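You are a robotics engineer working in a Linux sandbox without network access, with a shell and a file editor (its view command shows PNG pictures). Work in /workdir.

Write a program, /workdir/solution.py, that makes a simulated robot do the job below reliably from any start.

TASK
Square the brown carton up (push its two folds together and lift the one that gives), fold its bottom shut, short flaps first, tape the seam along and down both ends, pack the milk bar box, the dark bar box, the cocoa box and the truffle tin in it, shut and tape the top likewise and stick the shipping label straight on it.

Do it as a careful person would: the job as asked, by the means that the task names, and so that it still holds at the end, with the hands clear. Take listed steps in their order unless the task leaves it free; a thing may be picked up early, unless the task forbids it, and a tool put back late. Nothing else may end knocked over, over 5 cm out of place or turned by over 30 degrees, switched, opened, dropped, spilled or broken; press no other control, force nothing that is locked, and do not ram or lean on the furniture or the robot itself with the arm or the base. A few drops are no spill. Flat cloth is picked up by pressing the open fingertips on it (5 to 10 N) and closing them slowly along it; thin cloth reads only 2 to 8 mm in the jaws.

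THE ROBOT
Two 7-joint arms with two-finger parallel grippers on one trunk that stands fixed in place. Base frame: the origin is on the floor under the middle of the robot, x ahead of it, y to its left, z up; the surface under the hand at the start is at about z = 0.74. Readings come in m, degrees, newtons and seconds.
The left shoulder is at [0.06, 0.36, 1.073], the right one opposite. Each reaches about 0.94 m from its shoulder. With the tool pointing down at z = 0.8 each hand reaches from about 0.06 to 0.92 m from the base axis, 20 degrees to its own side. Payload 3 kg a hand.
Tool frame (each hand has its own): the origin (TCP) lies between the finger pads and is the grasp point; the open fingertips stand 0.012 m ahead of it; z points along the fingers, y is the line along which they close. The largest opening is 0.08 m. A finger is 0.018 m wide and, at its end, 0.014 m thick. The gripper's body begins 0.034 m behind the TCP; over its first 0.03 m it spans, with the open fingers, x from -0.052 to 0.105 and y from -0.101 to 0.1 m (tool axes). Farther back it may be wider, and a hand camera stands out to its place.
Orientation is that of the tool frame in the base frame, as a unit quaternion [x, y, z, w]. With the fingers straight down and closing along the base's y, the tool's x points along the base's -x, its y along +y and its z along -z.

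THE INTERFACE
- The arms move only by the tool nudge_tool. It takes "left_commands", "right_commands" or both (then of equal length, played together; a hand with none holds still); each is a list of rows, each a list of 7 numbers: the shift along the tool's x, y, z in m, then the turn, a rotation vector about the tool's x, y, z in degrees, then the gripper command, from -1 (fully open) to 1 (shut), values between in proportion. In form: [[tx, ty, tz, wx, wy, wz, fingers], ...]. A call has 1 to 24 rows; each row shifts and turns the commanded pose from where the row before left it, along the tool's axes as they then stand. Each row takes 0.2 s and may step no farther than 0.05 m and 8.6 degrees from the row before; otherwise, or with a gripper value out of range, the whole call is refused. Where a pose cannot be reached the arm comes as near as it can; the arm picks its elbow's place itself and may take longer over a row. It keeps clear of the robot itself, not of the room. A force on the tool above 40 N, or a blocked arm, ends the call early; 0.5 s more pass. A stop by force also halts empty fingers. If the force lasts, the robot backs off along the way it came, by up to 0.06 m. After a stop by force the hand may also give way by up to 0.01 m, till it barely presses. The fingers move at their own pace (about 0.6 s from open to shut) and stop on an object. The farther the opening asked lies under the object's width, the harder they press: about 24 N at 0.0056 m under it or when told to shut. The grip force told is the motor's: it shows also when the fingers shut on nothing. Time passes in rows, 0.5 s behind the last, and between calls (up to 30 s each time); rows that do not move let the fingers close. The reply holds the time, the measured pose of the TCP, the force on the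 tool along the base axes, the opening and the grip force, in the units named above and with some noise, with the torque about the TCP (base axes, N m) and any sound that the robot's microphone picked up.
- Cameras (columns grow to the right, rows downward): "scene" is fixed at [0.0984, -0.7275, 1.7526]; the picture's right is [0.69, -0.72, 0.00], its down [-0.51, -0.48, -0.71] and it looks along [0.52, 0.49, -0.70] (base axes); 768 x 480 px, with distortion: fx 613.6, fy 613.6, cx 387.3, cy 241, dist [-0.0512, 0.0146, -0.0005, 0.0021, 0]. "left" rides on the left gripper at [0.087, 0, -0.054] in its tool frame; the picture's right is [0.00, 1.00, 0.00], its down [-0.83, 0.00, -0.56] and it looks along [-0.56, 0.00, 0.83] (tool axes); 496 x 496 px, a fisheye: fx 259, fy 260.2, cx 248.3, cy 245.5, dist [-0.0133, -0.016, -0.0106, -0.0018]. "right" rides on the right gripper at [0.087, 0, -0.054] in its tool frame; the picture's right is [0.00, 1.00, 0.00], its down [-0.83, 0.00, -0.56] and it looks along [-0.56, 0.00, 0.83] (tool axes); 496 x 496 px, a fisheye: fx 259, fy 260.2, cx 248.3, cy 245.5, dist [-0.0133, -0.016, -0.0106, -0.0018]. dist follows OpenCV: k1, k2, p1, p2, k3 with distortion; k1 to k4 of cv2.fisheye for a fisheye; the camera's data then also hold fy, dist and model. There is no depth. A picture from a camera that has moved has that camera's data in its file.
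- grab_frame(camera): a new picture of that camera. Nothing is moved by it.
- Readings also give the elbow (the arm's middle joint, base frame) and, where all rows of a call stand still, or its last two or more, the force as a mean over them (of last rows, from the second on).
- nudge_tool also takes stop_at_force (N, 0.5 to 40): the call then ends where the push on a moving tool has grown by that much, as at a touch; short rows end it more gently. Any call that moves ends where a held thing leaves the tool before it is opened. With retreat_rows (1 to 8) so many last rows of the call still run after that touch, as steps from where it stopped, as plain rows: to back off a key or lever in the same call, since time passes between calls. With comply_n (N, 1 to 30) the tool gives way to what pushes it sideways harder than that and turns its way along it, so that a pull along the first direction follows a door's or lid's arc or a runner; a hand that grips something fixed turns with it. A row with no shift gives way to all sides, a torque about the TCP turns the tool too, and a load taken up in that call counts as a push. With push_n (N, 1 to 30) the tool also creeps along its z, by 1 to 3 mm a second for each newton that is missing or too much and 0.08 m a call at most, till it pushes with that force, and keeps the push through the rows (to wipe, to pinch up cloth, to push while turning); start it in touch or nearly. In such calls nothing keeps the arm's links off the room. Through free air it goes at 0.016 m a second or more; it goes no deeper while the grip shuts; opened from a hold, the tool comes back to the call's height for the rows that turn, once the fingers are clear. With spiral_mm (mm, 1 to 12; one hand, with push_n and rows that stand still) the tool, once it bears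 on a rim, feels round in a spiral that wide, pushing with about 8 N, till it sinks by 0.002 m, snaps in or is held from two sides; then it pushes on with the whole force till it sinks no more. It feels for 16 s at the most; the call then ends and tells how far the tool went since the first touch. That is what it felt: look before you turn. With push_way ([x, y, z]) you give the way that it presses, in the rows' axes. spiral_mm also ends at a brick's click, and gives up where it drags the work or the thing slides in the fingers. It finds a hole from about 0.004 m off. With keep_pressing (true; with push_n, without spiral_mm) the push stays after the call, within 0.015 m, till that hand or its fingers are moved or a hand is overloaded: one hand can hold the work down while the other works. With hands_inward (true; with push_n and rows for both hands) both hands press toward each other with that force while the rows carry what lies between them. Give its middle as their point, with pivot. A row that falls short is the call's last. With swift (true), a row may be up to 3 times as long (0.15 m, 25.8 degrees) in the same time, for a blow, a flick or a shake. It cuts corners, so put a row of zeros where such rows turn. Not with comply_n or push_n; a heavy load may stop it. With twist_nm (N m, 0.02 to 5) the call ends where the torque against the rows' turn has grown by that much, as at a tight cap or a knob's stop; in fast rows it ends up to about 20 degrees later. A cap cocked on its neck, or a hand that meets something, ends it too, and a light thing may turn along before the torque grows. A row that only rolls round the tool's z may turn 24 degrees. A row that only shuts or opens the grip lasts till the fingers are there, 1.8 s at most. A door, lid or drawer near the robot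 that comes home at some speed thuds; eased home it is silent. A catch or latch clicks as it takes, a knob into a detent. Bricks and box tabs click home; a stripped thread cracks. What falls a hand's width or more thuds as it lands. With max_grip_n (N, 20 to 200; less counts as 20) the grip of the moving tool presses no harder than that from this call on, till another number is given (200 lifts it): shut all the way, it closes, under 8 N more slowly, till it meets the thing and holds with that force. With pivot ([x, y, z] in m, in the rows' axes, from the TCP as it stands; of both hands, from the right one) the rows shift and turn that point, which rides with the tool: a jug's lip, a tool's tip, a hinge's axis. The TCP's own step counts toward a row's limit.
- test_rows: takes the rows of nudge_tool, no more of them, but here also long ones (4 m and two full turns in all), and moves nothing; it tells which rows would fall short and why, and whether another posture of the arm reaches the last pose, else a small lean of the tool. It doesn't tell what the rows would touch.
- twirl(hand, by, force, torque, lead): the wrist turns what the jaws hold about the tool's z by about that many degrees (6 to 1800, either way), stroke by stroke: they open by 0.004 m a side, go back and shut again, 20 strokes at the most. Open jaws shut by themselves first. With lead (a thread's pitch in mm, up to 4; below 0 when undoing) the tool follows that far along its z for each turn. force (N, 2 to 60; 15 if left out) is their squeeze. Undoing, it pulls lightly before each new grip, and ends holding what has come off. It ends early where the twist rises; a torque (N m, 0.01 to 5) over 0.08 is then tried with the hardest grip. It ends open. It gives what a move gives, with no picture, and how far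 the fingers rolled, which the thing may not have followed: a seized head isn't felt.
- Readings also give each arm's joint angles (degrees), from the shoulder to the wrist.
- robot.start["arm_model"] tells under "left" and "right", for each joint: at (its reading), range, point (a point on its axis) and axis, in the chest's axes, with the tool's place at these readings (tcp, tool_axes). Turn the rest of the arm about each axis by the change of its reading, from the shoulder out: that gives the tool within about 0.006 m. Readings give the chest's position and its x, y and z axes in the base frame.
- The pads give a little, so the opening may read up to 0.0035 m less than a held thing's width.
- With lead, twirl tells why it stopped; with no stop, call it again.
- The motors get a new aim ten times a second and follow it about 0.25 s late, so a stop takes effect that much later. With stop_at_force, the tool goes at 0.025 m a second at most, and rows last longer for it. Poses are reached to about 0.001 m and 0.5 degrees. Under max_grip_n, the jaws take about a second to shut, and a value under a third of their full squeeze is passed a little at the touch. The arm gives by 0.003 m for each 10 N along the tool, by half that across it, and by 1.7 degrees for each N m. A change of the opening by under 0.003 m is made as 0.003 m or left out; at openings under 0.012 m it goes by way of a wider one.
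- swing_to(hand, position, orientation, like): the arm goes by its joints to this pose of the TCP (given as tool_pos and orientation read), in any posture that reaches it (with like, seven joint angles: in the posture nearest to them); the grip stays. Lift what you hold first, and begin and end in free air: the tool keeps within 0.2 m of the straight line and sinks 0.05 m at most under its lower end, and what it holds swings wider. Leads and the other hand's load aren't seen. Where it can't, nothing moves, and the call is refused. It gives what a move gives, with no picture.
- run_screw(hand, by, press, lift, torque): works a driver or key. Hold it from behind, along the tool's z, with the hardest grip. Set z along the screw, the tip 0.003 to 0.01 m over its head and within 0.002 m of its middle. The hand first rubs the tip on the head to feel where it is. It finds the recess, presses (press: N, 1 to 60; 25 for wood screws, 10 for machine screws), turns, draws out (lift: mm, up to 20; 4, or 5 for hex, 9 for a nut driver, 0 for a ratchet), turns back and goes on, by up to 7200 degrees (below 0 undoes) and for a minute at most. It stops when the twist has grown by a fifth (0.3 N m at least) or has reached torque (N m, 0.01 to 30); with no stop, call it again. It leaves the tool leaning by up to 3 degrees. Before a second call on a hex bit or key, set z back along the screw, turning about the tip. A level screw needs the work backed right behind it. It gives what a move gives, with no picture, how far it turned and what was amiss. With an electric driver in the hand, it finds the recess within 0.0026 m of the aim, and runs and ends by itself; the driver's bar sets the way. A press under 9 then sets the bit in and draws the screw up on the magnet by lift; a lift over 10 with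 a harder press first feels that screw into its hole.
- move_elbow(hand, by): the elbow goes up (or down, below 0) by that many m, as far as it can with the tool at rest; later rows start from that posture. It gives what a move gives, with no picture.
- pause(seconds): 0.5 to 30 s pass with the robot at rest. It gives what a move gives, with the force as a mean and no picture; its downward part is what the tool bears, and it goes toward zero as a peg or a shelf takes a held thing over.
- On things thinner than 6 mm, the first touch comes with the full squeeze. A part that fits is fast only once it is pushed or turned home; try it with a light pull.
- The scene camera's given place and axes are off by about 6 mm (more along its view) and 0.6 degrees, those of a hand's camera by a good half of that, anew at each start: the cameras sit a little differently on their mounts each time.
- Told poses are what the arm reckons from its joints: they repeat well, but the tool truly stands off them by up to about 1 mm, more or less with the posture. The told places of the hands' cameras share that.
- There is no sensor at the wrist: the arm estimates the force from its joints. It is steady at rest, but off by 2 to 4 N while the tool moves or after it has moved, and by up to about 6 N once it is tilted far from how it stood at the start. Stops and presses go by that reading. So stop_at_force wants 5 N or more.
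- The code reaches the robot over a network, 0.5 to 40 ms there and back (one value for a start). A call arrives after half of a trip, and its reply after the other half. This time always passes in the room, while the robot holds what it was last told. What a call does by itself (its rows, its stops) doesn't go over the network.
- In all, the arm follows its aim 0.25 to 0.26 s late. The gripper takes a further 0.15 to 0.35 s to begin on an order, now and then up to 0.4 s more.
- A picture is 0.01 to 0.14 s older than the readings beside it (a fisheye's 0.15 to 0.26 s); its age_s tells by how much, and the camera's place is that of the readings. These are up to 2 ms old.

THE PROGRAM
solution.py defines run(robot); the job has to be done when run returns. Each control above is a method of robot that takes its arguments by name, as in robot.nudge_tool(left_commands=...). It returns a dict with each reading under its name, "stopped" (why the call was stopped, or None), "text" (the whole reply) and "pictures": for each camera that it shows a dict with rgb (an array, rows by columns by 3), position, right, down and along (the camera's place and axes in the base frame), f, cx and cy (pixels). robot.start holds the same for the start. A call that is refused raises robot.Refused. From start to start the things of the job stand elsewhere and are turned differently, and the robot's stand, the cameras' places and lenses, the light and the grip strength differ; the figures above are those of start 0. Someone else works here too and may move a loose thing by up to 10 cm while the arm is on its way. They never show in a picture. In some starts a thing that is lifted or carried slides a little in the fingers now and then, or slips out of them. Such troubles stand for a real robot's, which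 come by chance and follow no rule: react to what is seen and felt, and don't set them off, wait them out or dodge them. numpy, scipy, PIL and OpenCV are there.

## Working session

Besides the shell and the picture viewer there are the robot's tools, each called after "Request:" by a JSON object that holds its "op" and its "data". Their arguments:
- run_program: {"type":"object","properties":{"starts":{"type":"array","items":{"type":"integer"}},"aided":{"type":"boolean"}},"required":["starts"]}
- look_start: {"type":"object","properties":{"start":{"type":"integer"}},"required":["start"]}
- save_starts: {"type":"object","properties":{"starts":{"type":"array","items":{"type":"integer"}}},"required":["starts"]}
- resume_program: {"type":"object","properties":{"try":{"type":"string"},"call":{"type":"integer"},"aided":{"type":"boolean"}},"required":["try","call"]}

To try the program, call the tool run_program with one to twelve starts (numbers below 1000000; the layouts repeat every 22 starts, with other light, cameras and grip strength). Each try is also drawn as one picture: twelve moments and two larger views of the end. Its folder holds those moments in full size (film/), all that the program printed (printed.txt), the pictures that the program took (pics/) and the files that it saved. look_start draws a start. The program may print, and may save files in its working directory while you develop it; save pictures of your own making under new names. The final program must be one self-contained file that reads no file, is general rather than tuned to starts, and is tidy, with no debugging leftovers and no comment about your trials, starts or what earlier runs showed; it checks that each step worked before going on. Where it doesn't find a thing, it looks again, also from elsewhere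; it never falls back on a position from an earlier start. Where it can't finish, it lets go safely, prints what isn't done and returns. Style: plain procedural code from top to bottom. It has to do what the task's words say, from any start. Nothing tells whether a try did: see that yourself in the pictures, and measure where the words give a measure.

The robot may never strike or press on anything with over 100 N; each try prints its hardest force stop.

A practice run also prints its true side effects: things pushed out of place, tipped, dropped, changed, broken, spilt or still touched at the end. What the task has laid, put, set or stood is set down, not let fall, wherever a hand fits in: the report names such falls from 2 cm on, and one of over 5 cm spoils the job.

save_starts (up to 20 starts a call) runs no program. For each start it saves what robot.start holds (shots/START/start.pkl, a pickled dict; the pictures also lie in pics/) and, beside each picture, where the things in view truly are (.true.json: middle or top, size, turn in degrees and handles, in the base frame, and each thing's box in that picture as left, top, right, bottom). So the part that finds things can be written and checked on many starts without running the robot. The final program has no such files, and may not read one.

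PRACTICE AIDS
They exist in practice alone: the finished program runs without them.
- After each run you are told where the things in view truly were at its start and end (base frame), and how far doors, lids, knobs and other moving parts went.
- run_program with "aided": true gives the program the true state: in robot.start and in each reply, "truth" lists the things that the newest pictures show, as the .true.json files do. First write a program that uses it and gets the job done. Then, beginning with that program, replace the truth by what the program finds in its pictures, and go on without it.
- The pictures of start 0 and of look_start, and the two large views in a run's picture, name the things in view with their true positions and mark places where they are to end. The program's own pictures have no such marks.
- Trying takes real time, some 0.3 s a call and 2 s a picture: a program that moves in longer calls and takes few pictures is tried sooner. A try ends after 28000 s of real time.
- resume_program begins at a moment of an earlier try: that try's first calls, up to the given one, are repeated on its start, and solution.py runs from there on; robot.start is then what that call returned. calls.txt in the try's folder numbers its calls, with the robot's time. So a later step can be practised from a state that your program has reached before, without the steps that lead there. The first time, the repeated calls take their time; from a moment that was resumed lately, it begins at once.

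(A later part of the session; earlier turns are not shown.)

```bash
cd /workdir && sed -n 770,1140p src/job.py
```

```text
    go_both(*way)
    go_both(clamp(goal, 180, -25, lift=0.001), step=0.004)
    go_both(clamp(goal, 180, -25, -0.02, 0.001), step=0.005)
    go_both([backed(S['aim'][hand], 0.04) for hand in HANDS])
    S['ceiling'] = 0.2
    look_at_carton(place=goal, floored=True, flaps=vec(0, 0, 0, 0))
    if len(look_at_seam(floored=False)) < 7:
        S['box'].update(floored=False, flaps=vec(90, 90, 90, 90))
        raise Trouble('the carton has not turned over')
    stand_by('left')


def open_top():
    """Bring the carton to where the left hand can fill it and bend its top flaps outward."""
    def pair(angle, out=0.0):
        return [flap_push(side, angle, lean, 0.055, out, -1) for side, lean in ((-X, 22), (X, 0))]

    pinch_long_flaps()
    slide_by_flaps(PACK_PLACE, S['box']['a'])
    splay_long_flaps(vec(62, 80))
    look_at_carton()
    approach(pair(0, 0.012), 0.05)
    go_both(pair(0, 0.012), step=0.02)
    go_both(*[pair(angle) for angle in span(0, -90, 6)])
    go_both(*[pair(angle) for angle in span(-90, -30, 10)])
    look_at_carton(flaps=np.r_[-44, -44, S['box']['flaps'][2:]])
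    expect(S['box']['flaps'].max() < -18, 'a top flap is in the way')


# ---------------------------------------------------------------- the goods

GOOD_TINTS = {'milk bar box': 'green', 'dark bar box': 'blue', 'cocoa box': 'orange', 'truffle tin': 'red'}
GOODS = tuple(GOOD_TINTS)
# How each is packed: the grasp's pitch, place and depth, then its place, droop and roll in the carton.
PACKING = {'milk bar box': (29, -0.47, 0.002, vec(0.066, -0.016, 0.0072), 13, 20),
           'dark bar box': (29, -0.47, 0.002, vec(-0.066, -0.016, 0.0072), 13, -20),
           'cocoa box': (34, -0.69, 0.002, vec(0, -0.011, 0.0036), 24, 0),
           'truffle tin': (20, 0.0, 0.006, vec(0, -0.007, 0.0036), 0, 0)}


def half_size(name):
    return vec(0.0285, 0.0285, 0.0185) if 'tin' in name else vec(0.045, 0.026, 0.018)


def width(name):
    return 2 * S['halves'][name][1]


def good_frame(name, place):
    """The frame amid a good's underside. If it is propped on something, its place goes on with its rise, pitch and roll."""
    up, pitch, roll = np.r_[place[3:], 0, 0, 0][:3]
    R, half = rot(Y, pitch) @ rot(X, roll), S['halves'][name][2]
    return on(upright(place, TABLE + half + up), (-half * R[:, 2], R))


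def block(low, high, pitch=0.012):
    """Points all over the faces of a block."""
    points = grid(*[span(a, b, pitch) for a, b in zip(low, high)])
    return points[((points == low) | (points == high)).any(1)]


def hand_points(opening):
    parts = [block((-0.02, -0.101, -0.1), (0.02, 0.101, -0.034), 0.02), block((-0.052, -0.016, -0.078), (-0.028, 0.016, -0.042)),
             block((0.069, -0.013, -0.082), (0.105, 0.013, -0.048)), block((-0.045, -0.045, -0.2), (0.045, 0.045, -0.107), 0.03)]
    for z in span(-0.034, 0.012, 0.008):
        out = opening / 2 + np.interp(z, [-0.02, -0.006, 0.012], [0.026, 0.017, 0.014])
        parts.append([(x, side * y, z) for x in (-0.01, 0.01) for y in (opening / 2, out) for side in (1, -1)])
    return np.vstack(parts)


def clearance(points, solids):
    """The least distance of the points from the solids, each a frame with half sizes."""
    least = 1.0
    for (p, R), half in solids:
        over = np.abs((points - p) @ R) - half
        least = min(least, (np.linalg.norm(np.maximum(over, 0), axis=1) + np.minimum(over.max(1), 0)).min())
    return least


def feeder_solids():
    label = upright(S['label'])
    return [(shifted(label, label[1] @ vec(0.026, 0, 0.0375)), vec(0.06, 0.06, 0.0375)),
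            (shifted(label, 0.07 * Z), vec(0.06, 0.04, 0.008))]


def solids_near(name, goods, carton):
    """What the hand has to keep clear of at a good: the other goods, the feeder and the open carton."""
    solids = feeder_solids() + [(backed(good_frame(other, place), -S['halves'][other][2]), S['halves'][other])
                                for other, place in goods.items() if other != name]
    if carton is not None:
        frame = upright(carton)
        solids += [(shifted(frame, 0.053 * Z), vec(0.114, 0.079, 0.053)),
                   (shifted(frame, 0.138 * Z), vec(0.112, 0.116, 0.034)), (shifted(frame, 0.13 * Z), vec(0.168, 0.076, 0.03))]
    return solids


def grasp_on(name, pitch, along, depth, roll=0, yaw=0):
    """Jaws across a good, at a share of the way from its middle to its end and this deep under its top."""
    half = S['halves'][name]
    pose = vec(along * half[0], 0, 2 * half[2] - depth), rot(X, roll) @ rot(Y, -pitch) @ np.diag([1.0, -1, -1])
    return on((np.zeros(3), rot(Z, yaw)), pose)


def grasp_yaws(name):
    return range(0, 360, 20 if 'tin' in name else 180)


def stands(name):
    return S['halves'][name][2] > 0.04


def moving_grasps(name):
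    if stands(name):
        return [grasp_on(name, -25, 0.5, 0.012, yaw=yaw) for yaw in grasp_yaws(name)]
    leans = [(0, 0), (25, 0), (45, 0)] if 'tin' in name else [*grid((0, 25), (0, -0.45, 0.45)), (45, -0.45)]
    return [grasp_on(name, pitch, along, depth, roll, yaw) for depth, roll in ((0.009, 0), (0.002, 0), (0.002, 9), (0.002, -9))
            for pitch, along in leans for yaw in grasp_yaws(name)]


def grasp_room(name, pose, solids):
    points = placed(pose, hand_points(width(name) + 0.016))
    return clearance(np.vstack([points, points + 0.04 * Z, points + 0.09 * Z]), solids)


def best_grasp(name, place, grasps, solids, margin=0.0):
    """The grasp with the most room and the least twist of the wrist that the left arm reaches, or None."""
    poses = [on(good_frame(name, place), grasp) for grasp in grasps]
    rooms = [min(grasp_room(name, pose, solids), 0.012) for pose in poses]
    for i in sorted(range(len(grasps)), key=lambda i: (-rooms[i], abs(natural('left', poses[i])[6] + 30) // 50)):
        if rooms[i] > 0.003 + margin and all(posture('left', shifted(poses[i], up * Z), 1 + 30 * margin) is not None for up in (0, 0.22)):
            return grasps[i]
    return None


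def packing_grasp(name, goods, carton, margin=0.0):
    grasps = [grasp_on(name, *PACKING[name][:3], yaw=yaw) for yaw in grasp_yaws(name)]
    return None if stands(name) else best_grasp(name, goods[name], grasps, solids_near(name, goods, carton), margin)


def outline(name, place):
    half = S['halves'][name]
    return placed(upright(place), block((-half[0], -half[1], 0.017), (half[0], half[1], 0.019)))


def lies_well(name, goods, margin=0.0):
    """Is this good flat on the table, out of the way of the work on the carton, and can it be taken for packing?"""
    return (len(goods[name]) == 3 and outline(name, goods[name])[:, 1].min() > 2 * margin
            and packing_grasp(name, goods, PACK_PLACE, margin) is not None)


def obstacles(name, carton):
    """What a good has to keep clear of: the carton, flat while its place is None, and all that the hand has to."""
    flat = [(on(upright(S['lying'][0]), (vec(0, -0.075, 0.018), np.eye(3))), vec(0.127, 0.185, 0.02))] if carton is None else []
    return solids_near(name, S['goods'], carton) + flat


def fits(name, place, solids, gap):
    points, (front, left) = outline(name, place), S['edges']
    return points[:, 0].min() > front + 0.01 and points[:, 1].max() < left - 0.01 and clearance(points, solids) > gap


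def free_place(name, grasp, carton):
    """The nearest place where this good, held by this grasp, can be set down and lies well."""
    goods, (front, left) = S['goods'], S['edges']
    solids = obstacles(name, carton)
    others = [other for other in goods if other != name and lies_well(other, goods)]
    places = [vec(x, y, goods[name][2] + yaw) for x in span(front + 0.04, 0.86, 0.025) for y in span(0.06, left - 0.04, 0.025)
              for yaw in range(-150, 181, 30)]
    for place in sorted(places, key=lambda p: np.linalg.norm(p[:2] - goods[name][:2]) + 4e-4 * abs(p[2] - goods[name][2])):
        after = {**goods, name: place}
        if (fits(name, place, solids, 0.02) and grasp_room(name, on(upright(place), grasp), solids) > 0.005
                and lies_well(name, after, 0.007) and best_grasp(name, place, [grasp], solids) is not None
                and all(lies_well(other, after) for other in others)):
            return place
    return None


def slide_out(name, carton):
    """Drag a good that the jaws cannot get round, under the fingertips, to where they can."""
    start, solids = S['goods'][name][:3], obstacles(name, carton)
    gap = min(0.006, clearance(outline(name, start), solids) - 0.001)
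    points = hand_points(0.02)
    presses = [grasp_on(name, 0, 0, -0.012 - S['goods'][name][3:4].sum(), yaw=yaw) for yaw in (90, 270)]
    for far in span(0.03, 0.12, 0.015):
        for bearing in range(0, 360, 20):
            way = [start + k * vec(cos(bearing), sin(bearing), 0) for k in span(0, far, 0.015)]
            if not all(fits(name, place, solids, gap) for place in way[1:]):
                continue
            if grasp_room_at_best(name, way[-1], solids) < 0.01:
                continue
            for press in presses:
                poses = [on(upright(place), press) for place in way]
                if (all(clearance(points @ R.T + p, solids) > 0.003 for p, R in poses)
                        and all(posture('left', pose) is not None for pose in (poses[0], poses[-1]))):
                    log('slide', name, start, '->', way[-1])  # DEV
                    S['jaws']['left'] = 0.02
                    travel('left', above(poses[0]))
                    go_one('left', shifted(poses[0], 0.015 * Z), step=0.03)
                    if not go_one('left', shifted(poses[0], -0.008 * Z), touch=6):
                        height = S['at']['left'][0][2] - 0.003
                        go_one('left', at_height(poses[0], height), at_height(poses[-1], height), step=0.008)
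                    S['astray'].add(name)
                    look_at_goods(name)
                    return True
    return False


def grasp_room_at_best(name, place, solids):
    grasp = best_grasp(name, place, moving_grasps(name), solids)
    return 0 if grasp is None else grasp_room(name, on(upright(place), grasp), solids)


def take_good(name, grasp):
    """Lift a good off the table; False if it is not where it was, or is not caught."""
    pose = on(good_frame(name, S['goods'][name]), grasp)
    S['jaws']['left'] = width(name) + 0.016
    travel('left', above(pose))
    go_one('left', shifted(pose, 0.04 * Z), step=0.03)
    seen = find_good([picture('left')], name, S['goods'][name])
    if near(seen, S['goods'][name], 0.008, 6):
        pose = on(good_frame(name, seen), grasp)
        S['astray'].add(name)
        if go_one('left', shifted(pose, 0.03 * Z), pose, touch=8):
            set_jaws(left=0)
            if holds('left', width(name)):
                S['loads']['left'] = pose
                go_one('left', shifted(pose, min(0.136, S['ceiling']) * Z))
                expect(holds('left', width(name)), 'the %s has slipped' % name)
                return True
            set_jaws(left=width(name) + 0.016)
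    log('missed', name, dev('left'))  # DEV
    return False


def move_good(name, carton=None):
    """Set a good down where it lies well, on its side if it stands on its end; False if there is no way to do so now."""
    grasp = best_grasp(name, S['goods'][name], moving_grasps(name), obstacles(name, carton))
    if grasp is None or not stands(name) and free_place(name, grasp, carton) is None:
        log('no move', name, S['goods'][name], grasp is None)  # DEV
        return False
    if take_good(name, grasp):
        if stands(name):
            S['halves'][name] = S['halves'][name][::-1]
            grasp = grasp_on(name, 65, -0.73, 0.013)
        place = free_place(name, grasp, carton)
        log('move', name, S['goods'][name], '->', place)  # DEV
        expect(place is not None, 'there is no room for the %s' % name)
        S['goods'][name] = place
        travel('left', above(on(upright(place), grasp)))
        set_down('left', on(upright(place), grasp))
        S['astray'].remove(name)
    look_at_goods(name)
    return True


def look_at_goods(*needed):
    """Find the goods on the table anew, from more places if the needed ones do not show at once or may have fallen."""
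    def find(view):
        views.extend(view)
        for name in unseen[:]:
            if name in S['astray']:
                place = find_fallen(views, name) if len(views) > 2 else None
            else:
                place = find_good(view, name, S['goods'][name])
            if place is not None:
                S['goods'][name] = place
                if len(place) == 3:
                    S['astray'].discard(name)
                unseen.remove(name)
        return None if set(needed) & set(unseen) else True

    unseen, views = list(S['goods']), []
    looks = [(0.71, 0.12, 0, 22), (0.73, 0.28, 0, 22), (0.75, 0.08, -50, 30), (0.83, 0.1, 180, 0), (0.62, 0.05, 0, 22)]
    peer('left', ' or '.join('the ' + name for name in needed), looks, find)


def make_room():
    """Move the goods that lie where the carton is worked on, or too near to be taken beside it."""
    look_at_goods(*(S['astray'] or GOODS))
    for _ in range(8):
        awkward = [name for name in GOODS if len(S['goods'][name]) > 3] or [name for name in GOODS if not lies_well(name, S['goods'])]
        if not any(move_good(name) for name in awkward) and not any(slide_out(name, None) for name in awkward):
            break
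    log('awkward', awkward)  # DEV
    if not gun_lies_at(gun_parking(), 0.01, 5):
        take_gun()
        lay_gun(gun_parking())
    look_at_carton()


def packing_pose(name, raised, aside):
    """The hand's pose with the good at its place in the carton, or one place aside; raised, it is nearer the middle and more upright."""
    *grasp, spot, droop, roll = PACKING[name]
    half, spot, roll = S['halves'][name], spot + 0.061 * aside * X, roll + 18 * aside
    lowest = half[0] * sin(droop) + half[1] * abs(sin(roll)) * cos(droop) + ('tin' in name) * 2 * S['halves']['cocoa box'][2]
    spot = spot * vec(np.interp(raised, [0.01, 0.04, 0.15], [1, 0.9, 0.6]), 1, 1) + (lowest + raised - 0.0522) * Z
    R = rot(Z, -90) @ rot(Y, np.interp(raised, [0.06, 0.15], [droop, 5])) @ rot(X, np.interp(raised, [0.04, 0.15], [roll, max(roll, 3)]))
    return on(on(box_frame(), (spot, R)), grasp_on(name, *grasp))


def stow(name):
    """Lower the good that the left hand holds into the carton, until it rests low enough for the flaps to shut over it."""
    def way(*heights):
        return [packing_pose(name, height, aside) for height in heights]

    over = at_height(packing_pose(name, 0.15, 0), TABLE + 0.2 + 2 * S['halves'][name][2])
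    travel('left', (vec(0.68, 0.14, over[0][2] - 0.065), over[1]))
    go_one('left', (vec(0.68, 0.08, over[0][2]), over[1]), over)
    for aside, most in ((0, 0.014), (-1, 0.014), (1, 0.014)) if 'tin' in name else [(0, 0.052)]:
        expect(holds('left', width(name)), 'the %s has slipped' % name)
        go_one('left', *way(0.06), step=0.02)
        if not go_one('left', *way(0.04, 0.01, -0.001), touch=7):
            go_one('left', *way(-0.001), touch=7)  # a light touch may have been a wall's
        high = S['at']['left'][0][2] - way(0)[0][0][2]
        picture('left'); log('placed', name, aside, '%.1f' % (high * 1e3), dev('left'), TRUTH[name]['centre'], TRUTH[name]['tilt']); held_off(name)  # DEV
        if high < most:
            set_jaws(left=width(name) + 0.01)
            del S['loads']['left']
        go_one('left', *way(max(high, 0.04), 0.06), over, step=0.03)
        if high < most:
            return
    raise Trouble('the %s does not go down' % name)


def lies_inside(name):
    aim_camera('left', box_frame()[0], 40, 20, 0.31)
    view = picture('left')
    log('inside', name, ['%.3f' % share_inside(view, other) for other in GOODS], TRUTH[name]['centre'], TRUTH[name]['tilt'])  # DEV
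    return share_inside(view, name) > (0.08 if 'cocoa' in name else 0.04)


def pack(name):
    """Put a good into the carton; where the hand cannot get at it for that, move it first, or the carton."""
    for _ in range(9):
        if name in S['astray'] and lies_inside(name):
            del S['goods'][name]
            look_at_carton()
            return
        look_at_goods(name)
        carton = S['box']['place']
        grasp = packing_grasp(name, S['goods'], carton)
        if grasp is not None and near(carton, PACK_PLACE, 0.016, 5):
            if take_good(name, grasp):
                stow(name)
        elif packing_grasp(name, S['goods'], PACK_PLACE, 0.004) is not None:
            slide_carton(PACK_PLACE)
        elif move_good(name, carton):
            look_at_carton()
        elif not near(carton, ASIDE_PLACE, 0.017, 7):
            slide_carton(ASIDE_PLACE)
        else:
            expect(slide_out(name, carton), 'the %s lies where it cannot be taken' % name)
            look_at_carton()
    raise Trouble('the %s could not be packed' % name)


# ---------------------------------------------------------------- the label

def label_pinch(frame, along, up, pitch):
    """The left hand's pose at the near end of the label, whose frame is given, pitched down toward it."""
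    return on(frame, (vec(along, 0, up), axes(vec(cos(pitch), 0, -sin(pitch)), vec(sin(pitch), 0, cos(pitch)))))


def look_at_label():
    looks = [(0.81, 0.1, 0, 24), (0.82, 0.25, 0, 24), (0.85, 0.0, -30, 35), (0.85, 0.1, 180, 0)]
    S['label'] = peer('left', 'the label', looks, lambda views: find_label(views, S['label']))


def take_label():
    """Pinch the end that hangs over the feeder and peel the label off."""
    look_at_label()
```

```bash
cd /workdir && cat dev/mc.py; cat /tmp/ed1.py; cat src/final.py
```

```text
"""mc.py seed n : planner Monte Carlo with one good displaced"""
import sys,pickle,glob,copy,time,os,subprocess,numpy as np
seed,n=int(sys.argv[1]),int(sys.argv[2])
subprocess.run(['python3','/workdir/src/final.py','/tmp/mc_%d.py'%seed],stdout=subprocess.DEVNULL)
G={}; exec(compile(open('/tmp/mc_%d.py'%seed).read(),'sol','exec'),G)
globals().update({k:G[k] for k in ('S','GOODS','vec','Trouble','outline','clearance','solids_near','obstacles')})
m=pickle.load(open('/workdir/shots/11/start.pkl','rb'))['arm_model']
model={h:{k:np.array(v) for k,v in m[h].items()} for h in ('left','right')}
L={}
for f in sorted(glob.glob('/workdir/runs/*/state01.pkl')):
    if int(f.split('/')[3][:3])>=90:
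        s=pickle.load(open(f,'rb'))[1]['S']
        if 'goods' in s and s.get('label') is not None and all(v is not None for v in s['goods'].values()) and s['lying'][0] is not None: L[int(f.split('start')[1].split('/')[0])%22]=s
acts=[]; P={}
def perturb():
    rng=P['rng']; name=P['name']
    solids=[s for s in obstacles(name,None if S['lying'] else S['box']['place'])]
    solids=[(f,h) for f,h in solids if not (h[0]==0.06 and h[2]==0.008)]
    solids=[((f[0],f[1]),h-vec(0.012,0.012,0)) if h[0]==0.06 else (f,h) for f,h in solids]
    for _ in range(100):
        a=rng.uniform(0,2*np.pi); p=S['goods'][name]+vec(*(rng.uniform(0.05,0.1)*vec(np.cos(a),np.sin(a))),rng.uniform(-12,12)*('tin' not in name))
        o=outline(name,p)
        if clearance(o,solids)>0.002 and o[:,0].min()>S['edges'][0] and o[:,1].max()<S['edges'][1] and p[0]<P['far']: S['goods'][name]=p; break
    P['done']=True; acts.append('P(%s %s)'%(name[:4],np.round(S['goods'][name],3)))
def take_good(name,grasp):
    if name==P['name'] and not P['done']: perturb(); return False
    acts.append('take '+name[:4]); S['astray'].add(name); return True
def stow(name): P['in'].add(name); acts.append('stow')
def slide_carton(place): S['box']['place']=place; acts.append('carton')
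def go_one(hand,*way,**o):
    if o.get('touch'): S['at']={'left':way[-1]}; return False
    if o.get('step')==0.008:
        f=sys._getframe(1).f_locals; S['goods'][f['name']]=f['way'][-1]; acts.append('slide '+f['name'][:4])
    return True
def look_at_goods(*names):
    for k in names:
        if k not in P['in']: S['astray'].discard(k)
nop=lambda *a,**k:None
G.update(take_good=take_good,stow=stow,slide_carton=slide_carton,go_one=go_one,look_at_goods=look_at_goods,travel=nop,set_down=nop,look_at_carton=nop,gun_lies_at=lambda *a:True,gun_parking=nop,lies_inside=lambda k:k in P['in'])
bad=0
for i in ([int(a) for a in sys.argv[3:]] or range(n)):
    rng=np.random.default_rng([seed,i]); k=rng.choice(sorted(L)); S.clear(); S.update(copy.deepcopy(L[k]),model=model,astray=set())
    S.setdefault('halves',{g:G['half_size'](g) for g in GOODS})
    P.update(rng=rng,name=GOODS[rng.integers(4)],done=False,far=0.93); P['in']=set(); acts.clear(); t=time.process_time()
    try:
        G['make_room']()
        low=[g for g in GOODS if outline(g,S['goods'][g])[:,1].min()<-0.005]
        if low: raise Trouble('left in the way %s'%low)
        S['lying']=None; S['box'].update(place=G['PACK_PLACE']+vec(0.003,-0.008,-2),floored=True); S['ceiling']=0.2
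        for g in GOODS: G['pack'](g)
        if len(sys.argv)>3 or any('slide' in a for a in acts): print('ok',i,'layout',k,'%.0fs'%(time.process_time()-t),[a for a in acts if a[0] in 'Pc' or 'slide' in a],flush=True)
    except Trouble as e:
        bad+=1; print('BAD',i,'layout',k,'%.0fs'%(time.process_time()-t),e,[a for a in acts if a[0] in 'Pc' or 'slide' in a],'label',np.round(S['label'],2),flush=True)
print('bad',bad,'of',n)
import re
def sub(path, old, new, count=1):
    s=open(path).read()
    assert s.count(old)>=1, (path, old[:60])
    assert count!=1 or s.count(old)==1, ('multi', path, old[:60])
    open(path,'w').write(s.replace(old,new))
def between(path, start, end, new):
    s=open(path).read()
    i=s.index(start); j=s.index(end,i) if end else len(s)
    open(path,'w').write(s[:i]+new+s[j:])
C,V,J=('/workdir/src/%s.py'%n for n in ('core','vision','job'))
"""final.py [out] : build the finished program"""
import sys,re,ast
src=lambda n:open('/workdir/src/'+n).read()
s=src('core.py')+src('vision.py')+src('job.py')
s=''.join(l for l in s.splitlines(True) if not l.rstrip().endswith('# DEV'))
out=sys.argv[1] if len(sys.argv)>1 else '/workdir/solution.py'
compile(s,'s','exec')
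open(out,'w').write(s)
t=ast.parse(s)
defs=[n.name for n in t.body if isinstance(n,(ast.FunctionDef,ast.ClassDef))]+[x.id for n in t.body if isinstance(n,ast.Assign) for tg in n.targets for x in ast.walk(tg) if isinstance(x,ast.Name)]
loads={n.id for n in ast.walk(t) if isinstance(n,ast.Name) and isinstance(n.ctx,ast.Load)}
print('unused:',[d for d in defs if d not in loads])
stores={n.id for n in ast.walk(t) if isinstance(n,ast.Name) and not isinstance(n.ctx,ast.Load)}|{n.name for n in ast.walk(t) if isinstance(n,(ast.FunctionDef,ast.ClassDef))}|{a.arg for a in ast.walk(t) if isinstance(a,ast.arg)}|{(a.asname or a.name) for a in ast.walk(t) if isinstance(a,ast.alias)}|{h.name for h in ast.walk(t) if isinstance(h,ast.ExceptHandler)}
import builtins
print('undefined:',[n for n in loads if n not in stores and not hasattr(builtins,n)])
print('lines',s.count('\n'),'longest',max(map(len,s.splitlines())),'over140',sum(len(l)>140 for l in s.splitlines()))
print('keys',sorted(set(re.findall(r"S\['(\w+)'\]",s))))
```

```bash
cd /workdir && cp /tmp/solution_106.py solution.py && cp /tmp/solution_106.py /workdir/dev/solution_106.py && cat src/core.py
```

```text
"""Erect a flat carton, tape its bottom, pack four goods, tape its top and label it."""
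import math
import re

import cv2
import numpy as np
from scipy.ndimage import map_coordinates
from scipy.optimize import least_squares
from scipy.spatial.transform import Rotation

X, Y, Z = np.eye(3)
HANDS = ('left', 'right')
TABLE = 0.74
S = {}  # what is known of the robot and of the things on the table


class Trouble(Exception):
    """A step did not go as planned."""


def expect(condition, complaint):
    if not condition:
        raise Trouble(complaint)


# ---------------------------------------------------------------- poses: (place, axes)

def vec(*a):
    return np.array(a, float)


def unit(v):
    return v / np.linalg.norm(v, axis=-1, keepdims=True)


def sin(deg):
    return math.sin(math.radians(deg))


def cos(deg):
    return math.cos(math.radians(deg))


def rot(axis, deg):
    K = np.array([[0, -axis[2], axis[1]], [axis[2], 0, -axis[0]], [-axis[1], axis[0], 0]])
    return np.eye(3) + sin(deg) * K + (1 - cos(deg)) * K @ K


def turn_between(A, B):
    """Rotation vector in degrees, in A's axes, that turns A into B."""
    return np.degrees(Rotation.from_matrix(A.T @ B).as_rotvec())


def axes(z, y):
    z = unit(z)
    y = unit(y - z * (y @ z))
    return np.column_stack([np.cross(y, z), y, z])


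def on(frame, pose):
    return frame[0] + frame[1] @ pose[0], frame[1] @ pose[1]


def shifted(pose, by):
    return pose[0] + by, pose[1]


def backed(pose, by):
    return shifted(pose, -by * pose[1][:, 2])


def at_height(pose, z):
    return vec(pose[0][0], pose[0][1], z), pose[1]


def upright(place, z=TABLE):
    """The frame of a thing at place = (x, y, yaw)."""
    return vec(place[0], place[1], z), rot(Z, place[2])


def blend(a, b, k):
    turn = Rotation.from_rotvec(np.radians(turn_between(a[1], b[1])) * k).as_matrix()
    return a[0] + (b[0] - a[0]) * k, a[1] @ turn


def span(a, b, step):
    return np.linspace(a, b, math.ceil(abs(b - a) / step) + 1)


def grid(*ranges):
    return np.stack(np.meshgrid(*ranges, indexing='ij'), -1).reshape(-1, len(ranges))


# ---------------------------------------------------------------- the arms' kinematics

def forward(hand, q):
    """The tool's pose, and the joints' points and axes, at the joint angles q."""
    model = S['model'][hand]
    R, t, points, lines = np.eye(3), S['chest'], [], []
    for angle, point, axis in zip(q - model['at'], model['point'], unit(model['axis'])):
        points.append(R @ point + t)
        lines.append(R @ axis)
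        turn = rot(axis, angle)
        t, R = t + R @ (point - turn @ point), R @ turn
    return (R @ model['tcp'] + t, R @ model['tool_axes'].T), np.array(points), np.array(lines)


def solve(hand, pose, seed, spare=1.0):
    """Joint angles near the seed that reach the pose with room to spare, or None."""
    low, high = S['model'][hand]['range'].T + spare * np.array([(5, 5, 5, 26, 5, 5, 28), (-5, -5, -5, -6, -5, -5, -22)])
    q = np.clip(seed, low, high)
    for _ in range(40):
        (p, R), points, lines = forward(hand, q)
        miss = np.r_[pose[0] - p, 0.3 * Rotation.from_matrix(pose[1] @ R.T).as_rotvec()]
        if np.linalg.norm(miss) < 5e-4:
            return q
        J = np.vstack([np.cross(lines, p - points).T, 0.3 * lines.T])
        for _ in range(2):
            dq = np.degrees(J.T @ np.linalg.solve(J @ J.T + 2e-4 * np.eye(6), miss))
            J = J * ~((dq < 0) & (q <= low) | (dq > 0) & (q >= high))
        q = np.clip(q + dq * min(1, 20 / (np.abs(dq).max() + 1e-9)), low, high)
    return None


def natural(hand, pose):
    """A first guess at the joint angles for a hand that points roughly down."""
    mirror = 1 if hand == 'left' else -1
    reach = pose[0] - S['chest'] - S['model'][hand]['point'][0]
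    bearing = mirror * math.degrees(math.atan2(reach[1], reach[0]))
    roll = mirror * math.degrees(math.atan2(-pose[1][1, 0], -pose[1][0, 0])) - bearing
    return vec(-bearing, 30, 0, 100, 0, 55, (roll + 225) % 360 - 225)


def posture(hand, pose, spare=1.0):
    return solve(hand, pose, natural(hand, pose), spare)


# ---------------------------------------------------------------- moving

def call(name, **arguments):
    """Use one of the robot's controls and note what it tells."""
    try:
        reply = getattr(S['robot'], name)(**arguments)
    except S['robot'].Refused as refusal:
        raise Trouble('%s was refused: %s' % (name, refusal))
    note(reply)
    return reply


def note(reply):
    S['heard'] += ' '.join(re.findall(r'heard:.*', reply['text']))
    if 'left_tool_pos' in reply:
        S['reply'] = reply
        for hand in HANDS:
            S['at'][hand] = vec(*reply[hand + '_tool_pos']), Rotation.from_quat(reply[hand + '_orientation']).as_matrix()
    log_reply(reply)  # DEV


def reading(hand, name):
    return np.array(S['reply']['%s_%s' % (hand, name)])


def go(left=None, right=None, step=0.045, turn=8.0, touch=None, misses=12):
    """Lead the hands through their lists of poses, in step with each other.

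    With touch (N) the move ends at such a contact; the result tells whether it ran to its end.
    It goes on past so many poses that the arms miss by a little."""
    ways = {hand: [S['aim'][hand]] + list(way) for hand, way in zip(HANDS, (left, right)) if way}
    stations = []
    for leg in zip(*[zip(way, way[1:]) for way in ways.values()]):
        count = max(max(np.linalg.norm(b[0] - a[0]) / step, np.linalg.norm(turn_between(a[1], b[1])) / turn) for a, b in leg)
        count = max(1, math.ceil(count - 1e-6))
        stations += [{hand: blend(a, b, (i + 1) / count) for hand, (a, b) in zip(ways, leg)} for i in range(count)]
    while stations:
        rows = {}
        for hand in ways:
            poses = [S['aim'][hand]] + [station[hand] for station in stations[:24]]
            jaws = float(np.clip(1 - S['jaws'][hand] / 0.04, -1, 1))
            rows[hand + '_commands'] = [[*map(float, a[1].T @ (b[0] - a[0])), *map(float, turn_between(a[1], b[1])), jaws]
                                        for a, b in zip(poses, poses[1:])]
        reply = call('nudge_tool', **rows, **({'stop_at_force': touch} if touch else {}))
        short = re.search(r'out of reach.*?row (\d+)', reply['text'])
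        if not reply['stopped'] and not short:
            S['aim'].update(stations[:24][-1])
            stations = stations[24:]
            continue
        S['aim'].update({hand: S['at'][hand] for hand in ways})
        if reply['stopped']:
            expect(touch and 'as was asked' in reply['stopped'], 'a move was stopped: %s' % reply['stopped'])
            return False
        row = int(short.group(1))
        off = max(np.linalg.norm(stations[row - 1][hand][0] - S['at'][hand][0]) for hand in ways)
        expect(misses and off < 0.012, 'a pose is out of reach')
        rest = {hand: [station[hand] for station in stations[row:]] for hand in ways}
        return go(**rest, step=step, turn=turn, touch=touch, misses=misses - 1) if stations[row:] else True
    return True


def go_one(hand, *way, **options):
    return go(**{hand: way}, **options)


def go_both(*pairs, **options):
    return go([pair[0] for pair in pairs], [pair[1] for pair in pairs], **options)


def set_jaws(**openings):
    """Open or shut the named hands' jaws where they stand."""
    S['jaws'].update(openings)
    go(**{hand: [S['aim'][hand]] * 4 for hand in openings})


def settle(hand):
    """In free air: make up for what the hand stands off the pose that it was led to."""
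    pose, S['aim'][hand] = S['aim'][hand], S['at'][hand]
    if np.linalg.norm(pose[0] - S['at'][hand][0]) > 0.001 or np.linalg.norm(turn_between(pose[1], S['at'][hand][1])) > 0.4:
        go_one(hand, pose)


def route(hand, pose, like=None):
    """Poses on a straight way to this one that turn the way round that the wrist allows, and the joint angles at its end."""
    goal = posture(hand, pose, 0.4) if like is None else solve(hand, pose, vec(*like), 0.4)
    expect(goal is not None, 'the %s arm cannot reach a pose' % hand)
    q, p = reading(hand, 'joint angles'), S['aim'][hand][0]
    shares = np.linspace(0, 1, 2 + int(np.abs(goal - q).max() / 20))[1:-1]
    return [(p + (pose[0] - p) * k, forward(hand, q + (goal - q) * k)[0][1]) for k in shares] + [pose], goal


def travel(hand, pose, like=None):
    """Go through free air to a pose, and there into the posture planned for it."""
    way, goal = route(hand, pose, like)
    go_one(hand, *way)
    if np.abs(goal - reading(hand, 'joint angles')).max() > (25 if like else 50):
        log('swing', hand, pose[0], reading(hand, 'joint angles').astype(int), goal.astype(int))  # DEV
        reply = call('swing_to', hand=hand, position=pose[0].tolist(), like=goal.tolist(),
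                     orientation=Rotation.from_matrix(pose[1]).as_quat().tolist())
        S['aim'][hand] = S['at'][hand]
        expect(not reply['stopped'], 'a swing was stopped: %s' % reply['stopped'])
    S['aim'][hand] = S['at'][hand]


def camera_pose(target, bearing, tilt, distance):
    """The tool's pose that has its camera look at the target along a bearing, tilted up from straight down."""
    level = rot(Z, bearing)
    along = level @ vec(sin(tilt), 0, -cos(tilt))
    R = axes(along, level @ Y) @ axes(vec(-0.56, 0, 0.83), Y).T
    return target - along * distance - R @ vec(0.087, 0, -0.054), R


def aim_camera(hand, target, bearing, tilt, distance):
    """Have a hand's camera look at the target from this direction, or from the nearest one that the arm reaches."""
    for swing, lean in sorted(grid(range(-45, 46, 15), (0, -8, 8)), key=np.linalg.norm):
        pose = camera_pose(target, bearing + swing, tilt + lean, distance)
        if posture(hand, pose, 0.4) is not None:
            break
    if swing or lean: log('other look', hand, target, bearing, tilt, swing, lean)  # DEV
    travel(hand, pose)
```

```bash
cd /workdir && sed -n 1140,1270p src/job.py; sed -n 1,140p src/job.py
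```

```text
    look_at_label()
    frame = upright(S['label'], TABLE + 0.075)
    S['jaws']['left'] = 0.03
    travel('left', label_pinch(frame, -0.13, 0.2, 40), like=(45, 25, -35, 118, -25, 0, -45))
    go_one('left', label_pinch(frame, -0.09, 0.007, 40))
    settle('left')
    go_one('left', label_pinch(frame, -0.051, 0.007, 40), step=0.01)
    S['jaws']['left'] = 0.018
    go_one('left', label_pinch(frame, -0.041, 0.02, 40), step=0.002)
    set_jaws(left=0)
    go_one('left', label_pinch(frame, -0.036, 0.067, 40), label_pinch(frame, -0.03, 0.12, 40), step=0.005)
    go_one('left', label_pinch(frame, -0.06, 0.17, 40))


def stick_label():
    """Lay the label along the left long flap, pin its far end, let go of the near one and press all of it on."""
    def dab(along, height, lean=0):
        R = rot(Y, lean) @ axes(-Z, -Y)
        return on(frame, (vec(along, 0, height + 0.009 * sin(lean)) - 0.012 * R[:, 2], R))

    take_label()
    frame = on(box_frame(), (vec(0, 0.036, 0.0528), np.eye(3)))
    go_one('left', label_pinch(frame, -0.011, 0.13, 40))
    settle('left')
    go_one('left', *[label_pinch(frame, *way) for way in ((-0.011, 0.08, 40), (-0.028, 0.06, 45), (-0.039, 0.033, 50))], step=0.005)
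    S['jaws']['right'] = 0.04
    travel('right', shifted(dab(0.05, 0.1, 10), -0.2 * frame[1][:, 1]))
    go_one('right', dab(0.06, 0.05, 12), dab(0.04, 0.01, 12), step=0.03)
    go_one('right', dab(0.04, -0.005, 12), step=0.003)
    set_jaws(left=0.02)
    go_one('left', label_pinch(frame, -0.055, 0.033, 50), step=0.004)
    go_one('left', label_pinch(frame, -0.09, 0.04, 50), step=0.004)
    go_one('left', shifted(label_pinch(frame, -0.1, 0.06, 50), 0.2 * frame[1][:, 1]))
    stand_by('left')
    go_one('right', dab(0.04, 0.008, 12), dab(0.03, 0.03))
    for along in span(0.028, -0.046, 0.019):
        go_one('right', dab(along, 0.012), dab(along, -0.005), dab(along, -0.005), dab(along, 0.012), step=0.004)
    place = vec(*frame[0][:2], S['box']['place'][2])
    seen = watch('the label on the carton', frame[0], lambda views: find_stuck_label(views, place))
    log('label', seen - place, 'q%.2f' % S['support'], TRUTH['shipping label']['centre'], TRUTH['shipping label']['yaw'], TRUTH['shipping label']['foot_top_z'])  # DEV
    expect(near(seen, place, 0.02, 8), 'the label is not straight')


# ---------------------------------------------------------------- the job

def survey():
    """Each hand looks round from above its side of the table, to check its camera and to find the things."""
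    go(**{hand: [at_height(S['aim'][hand], 1.08)] for hand in HANDS})
    views = {hand: [] for hand in HANDS}
    for hand, side, point in (('right', -1, vec(0.62, -0.42, 1.13)), ('left', 1, vec(0.62, 0.12, 1.13))):
        for bearing, tilt in ((0, 12), (60, 30), (-60, 30), (0, 42)):
            travel(hand, camera_pose(point, side * bearing, tilt, 0))
            views[hand].append(picture(hand))
        calibrate(views[hand], [])
    lying, S['gun'] = find_lying(views['right'] + views['left'], None, 2), find_gun(views['right'])
    S['goods'] = {name: find_good(views['left'], name) for name in GOODS}
    flat = 'board', lambda x: lying_shape(np.r_[x, 1.5]), lying and lying[0]
    calibrate(views['right'], [flat, ('red', gun_shape(0), S['gun'] and S['gun'][0])])
    calibrate(views['left'], [flat] + [(GOOD_TINTS[name], good_shape(name), S['goods'][name]) for name in GOODS])
    S['lying'], S['edges'], S['label'] = lying or S['lying'], find_edges(views['left']), find_label(views['left'])
    if lying is None:
        look_at_carton()
    look_at_gun()
    S['gun_home'] = S['gun'][0]
    if S['label'] is None:
        look_at_label()


def let_go():
    """After a mishap: take both hands clear of the work, and set down what they still carry."""
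    for hand in HANDS:
        pose = S['aim'][hand]
        if hand in S['loads']:
            go_one(hand, shifted(pose, 0.06 * Z), step=0.02)
        elif pose[0][2] < TABLE + S['ceiling'] + 0.03:
            set_jaws(**{hand: S['jaws'][hand] or 0.04})
            go_one(hand, backed(pose, 0.03), step=0.02)
    rise(*HANDS)
    for hand, pose in list(S['loads'].items()):
        if reading(hand, 'finger_gap') > 0.01:
            stand_by('left' if hand == 'right' else 'right')
            go_one(hand, shifted(S['aim'][hand], (pose[0][1] - S['aim'][hand][0][1]) * 0.6 * Y))
            travel(hand, above(pose))
            set_down(hand, pose)
    S['loads'] = {}


def attempt(step, *arguments):
    """Do a step; where it goes wrong, let go, look at the carton anew and try again. Tells whether it got done."""
    troubles, S['repeats'] = [], 0
    while len(troubles) < 8:
        try:
            if troubles:
                let_go()
                look_at_carton()
            step(*arguments)
            return True
        except (Trouble, ValueError, cv2.error) as trouble:  # also a fit to a picture that breaks down
            print('%s: %s' % (step.__name__, trouble))
            dev_trouble()  # DEV
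            S['repeats'] = troubles.count(str(trouble))
            troubles.append(str(trouble))
    return False


def run(robot):
    S.update(robot=robot, chest=vec(*robot.start['chest position']), at={}, heard='', jaws=dict(left=0.08, right=0.08), loads={},
             mounts={hand: (np.zeros(3), np.eye(3)) for hand in HANDS}, greys={}, ceiling=0.08, squeeze=0.0145, lying=(None, 2),
             halves={name: half_size(name) for name in GOODS}, astray=set(),
             box={'place': STANDING_PLACE, 'a': 50, 'floored': False, 'flaps': np.zeros(4)})
    robot.start.setdefault('arm_model', MODEL)  # DEV
    S['model'] = {hand: {key: np.array(value) for key, value in robot.start['arm_model'][hand].items()} for hand in HANDS}
    note(robot.start)
    S['aim'] = dict(S['at'])
    job = [('finding the things', survey), ('making room', make_room),
           ('opening the carton', erect), ('squaring it up', set_square),
           ('folding the short bottom flaps', fold_short_flaps), ('folding the long bottom flaps', fold_long_flaps),
           ('taping the bottom', tape_seam), ('turning the carton over', turn_over), ('opening its top', open_top),
           *[('packing the ' + name, pack, name) for name in GOODS],
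           ('folding the short top flaps', fold_short_flaps), ('sliding the carton back', slide_carton, SHUT_PLACE),
           ('folding the long top flaps', fold_long_flaps), ('taping the top', tape_seam), ('sticking the label on', stick_label)]
    for i, (_, *step) in enumerate(job):
        if not dev_step(i, job): continue  # DEV
        if not attempt(*step):
            attempt(let_go)
            print('Not done: %s.' % ', '.join(what for what, *_ in job[i:]))
            return
    dev_step(len(job), job)  # DEV
    print('The carton is packed, taped and labelled.')


# ---------------------------------------------------------------- the carton
# Its frame lies amid the walls: x along the long walls away from the robot, y to the left, z toward
# the flaps that are worked on. A flap's angle is 0 when it goes on straight from its wall, 90 when shut.

FLAT_PLACE = vec(0.65, -0.21, 5)
LYING_PLACE = vec(0.68, -0.22, 30)
STANDING_PLACE = vec(0.67, -0.215, -45)
SHUT_PLACE = vec(0.685, -0.2, -18)
TURNED_PLACE = vec(0.65, -0.19, -5)
PACK_PLACE = vec(0.64, -0.163, -35)
ASIDE_PLACE = vec(0.65, -0.27, -35)


def centre_height(floored):
    return 0.0522 if floored else 0.126


def box_frame(place=None, raised=0.0):
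    box = S['box']
    return upright(box['place'] if place is None else place, TABLE + centre_height(box['floored']) + raised)


def lying_frame(place, a):
    R = rot(Z, place[2]) @ np.column_stack([-Y, Z, -X])
    return vec(place[0], place[1], TABLE) + R @ vec(0.075 * cos(a), 0.0036 + 0.075 * sin(a), 0), R


def hinge(side):
    """The middle of the hinge of the flap on the wall whose outward normal is side."""
    return side * 0.112 + Z * 0.047 if side[0] else side * 0.0767 + Z * 0.051


def rise(*hands):
    """Take the hands up above the carton, and nearer to the trunk where the arm would be stretched."""
    tops = {hand: at_height(S['aim'][hand], max(TABLE + S['ceiling'] + 0.03, S['aim'][hand][0][2])) for hand in hands}
    for hand in hands:
        for _ in range(6):
            if solve(hand, tops[hand], reading(hand, 'joint angles'), 0) is None:
                tops[hand] = shifted(tops[hand], -0.015 * X)
    go(**{hand: [top] for hand, top in tops.items()})


def stand_by(hand):
    """Take a hand out of the other's way."""
    rise(hand)
    travel(hand, (vec(0.5, 0.4 if hand == 'left' else -0.5, 1.08), axes(-Z, Y)))


def holds(hand, gap):
    return abs(reading(hand, 'finger_gap') - gap) < 0.004


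def release(hand):
    set_jaws(**{hand: min(0.08, reading(hand, 'finger_gap') + 0.016)})
    del S['loads'][hand]
    go_one(hand, backed(S['aim'][hand], 0.01), shifted(backed(S['aim'][hand], 0.01), 0.09 * Z))


def set_down(hand, pose):
    """Lower what a hand holds onto the table at this pose and let go of it."""
    go_one(hand, shifted(pose, 0.03 * Z), step=0.03)
    go_one(hand, shifted(pose, -0.001 * Z), touch=8)
    release(hand)


def above(pose):
    return at_height(pose, max(TABLE + S['ceiling'] + 0.06, pose[0][2]))


def in_turn(looks):
    """The looks, beginning with another one each time that the same trouble has come again."""
    return np.roll(looks, -S['repeats'], 0)


def watch(what, target, find):
    """Both hands withdraw and look at the target from their own sides; if find sees nothing, from elsewhere."""
    rise(*HANDS)
    S['jaws'].update(left=0.08, right=0.08)
    apart = [max(0, 0.2 - side * (S['aim'][hand][0][1] - target[1])) * side * Y for hand, side in zip(HANDS, (1, -1))]
    go_both([shifted(S['aim'][hand], by) for hand, by in zip(HANDS, apart)])
    for bearing, tilt in in_turn([(45, 42), (70, 40), (40, 52)]):
        for hand, side in zip(HANDS, (1, -1)):
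            aim_camera(hand, target, -side * bearing, tilt, 0.45)
        found = find([picture(hand) for hand in HANDS])
        if found is not None:
            return found
    raise Trouble('%s is not to be seen' % what)


def peer(hand, what, looks, find):
    """One hand takes one look (x, y, bearing, tilt) at the table after another, until find sees the thing."""
    rise(hand)
    for x, y, bearing, tilt in in_turn(looks):
        aim_camera(hand, vec(x, y, TABLE), bearing, tilt, 0.4)
        found = find([picture(hand)])
        if found is not None:
            return found
    raise Trouble('%s is not to be seen' % what)


def near(seen, place, distance, degrees):
    return seen is not None and np.linalg.norm(seen[:2] - place[:2]) < distance and abs(seen[2] - place[2]) < degrees


def look_at_carton(**expected):
    """Find the carton anew: on its side, as long as it has not been seen standing, else on its end."""
    def find(views):
        lying = S['lying'] and find_lying(views, *S['lying'])
        box = S['box'] if lying else find_box(views, S['box'])
        return box and (lying, box)

    S['box'].update(expected)
    middle = vec(0.69, -0.25) if S['lying'] else S['box']['place'][:2]
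    S['lying'], S['box'] = watch('the carton', vec(*middle, TABLE + min(S['ceiling'] / 2, 0.126 - 0.06 * S['box']['floored'])), find)


def approach(pair, opening):
    """Both hands go above their poses."""
    top = TABLE + S['ceiling'] + 0.04
    S['jaws'].update(left=opening, right=opening)
    for hand, pose in reversed(list(zip(HANDS, pair))):
        travel(hand, at_height(pose, max(top, pose[0][2])))


# ---------------------------------------------------------------- squaring the carton up

def clearest(places, points):
    """The first of the places whose points keep well clear of the label feeder, else the one that does so best."""
    return max(places, key=lambda place: min(clearance(points(place), feeder_solids()), 0.012))


def beside_feeder(place):
    """A place for the lying carton, as much farther right as its left fold and the hand there need."""
    fold = block((-0.127, 0.1, 0.01), (0.127, 0.15, 0.05))
    return clearest([place - by * Y for by in span(0, 0.04, 0.01)], lambda place: placed(upright(place), fold))


def slide_flat(start, goal):
```

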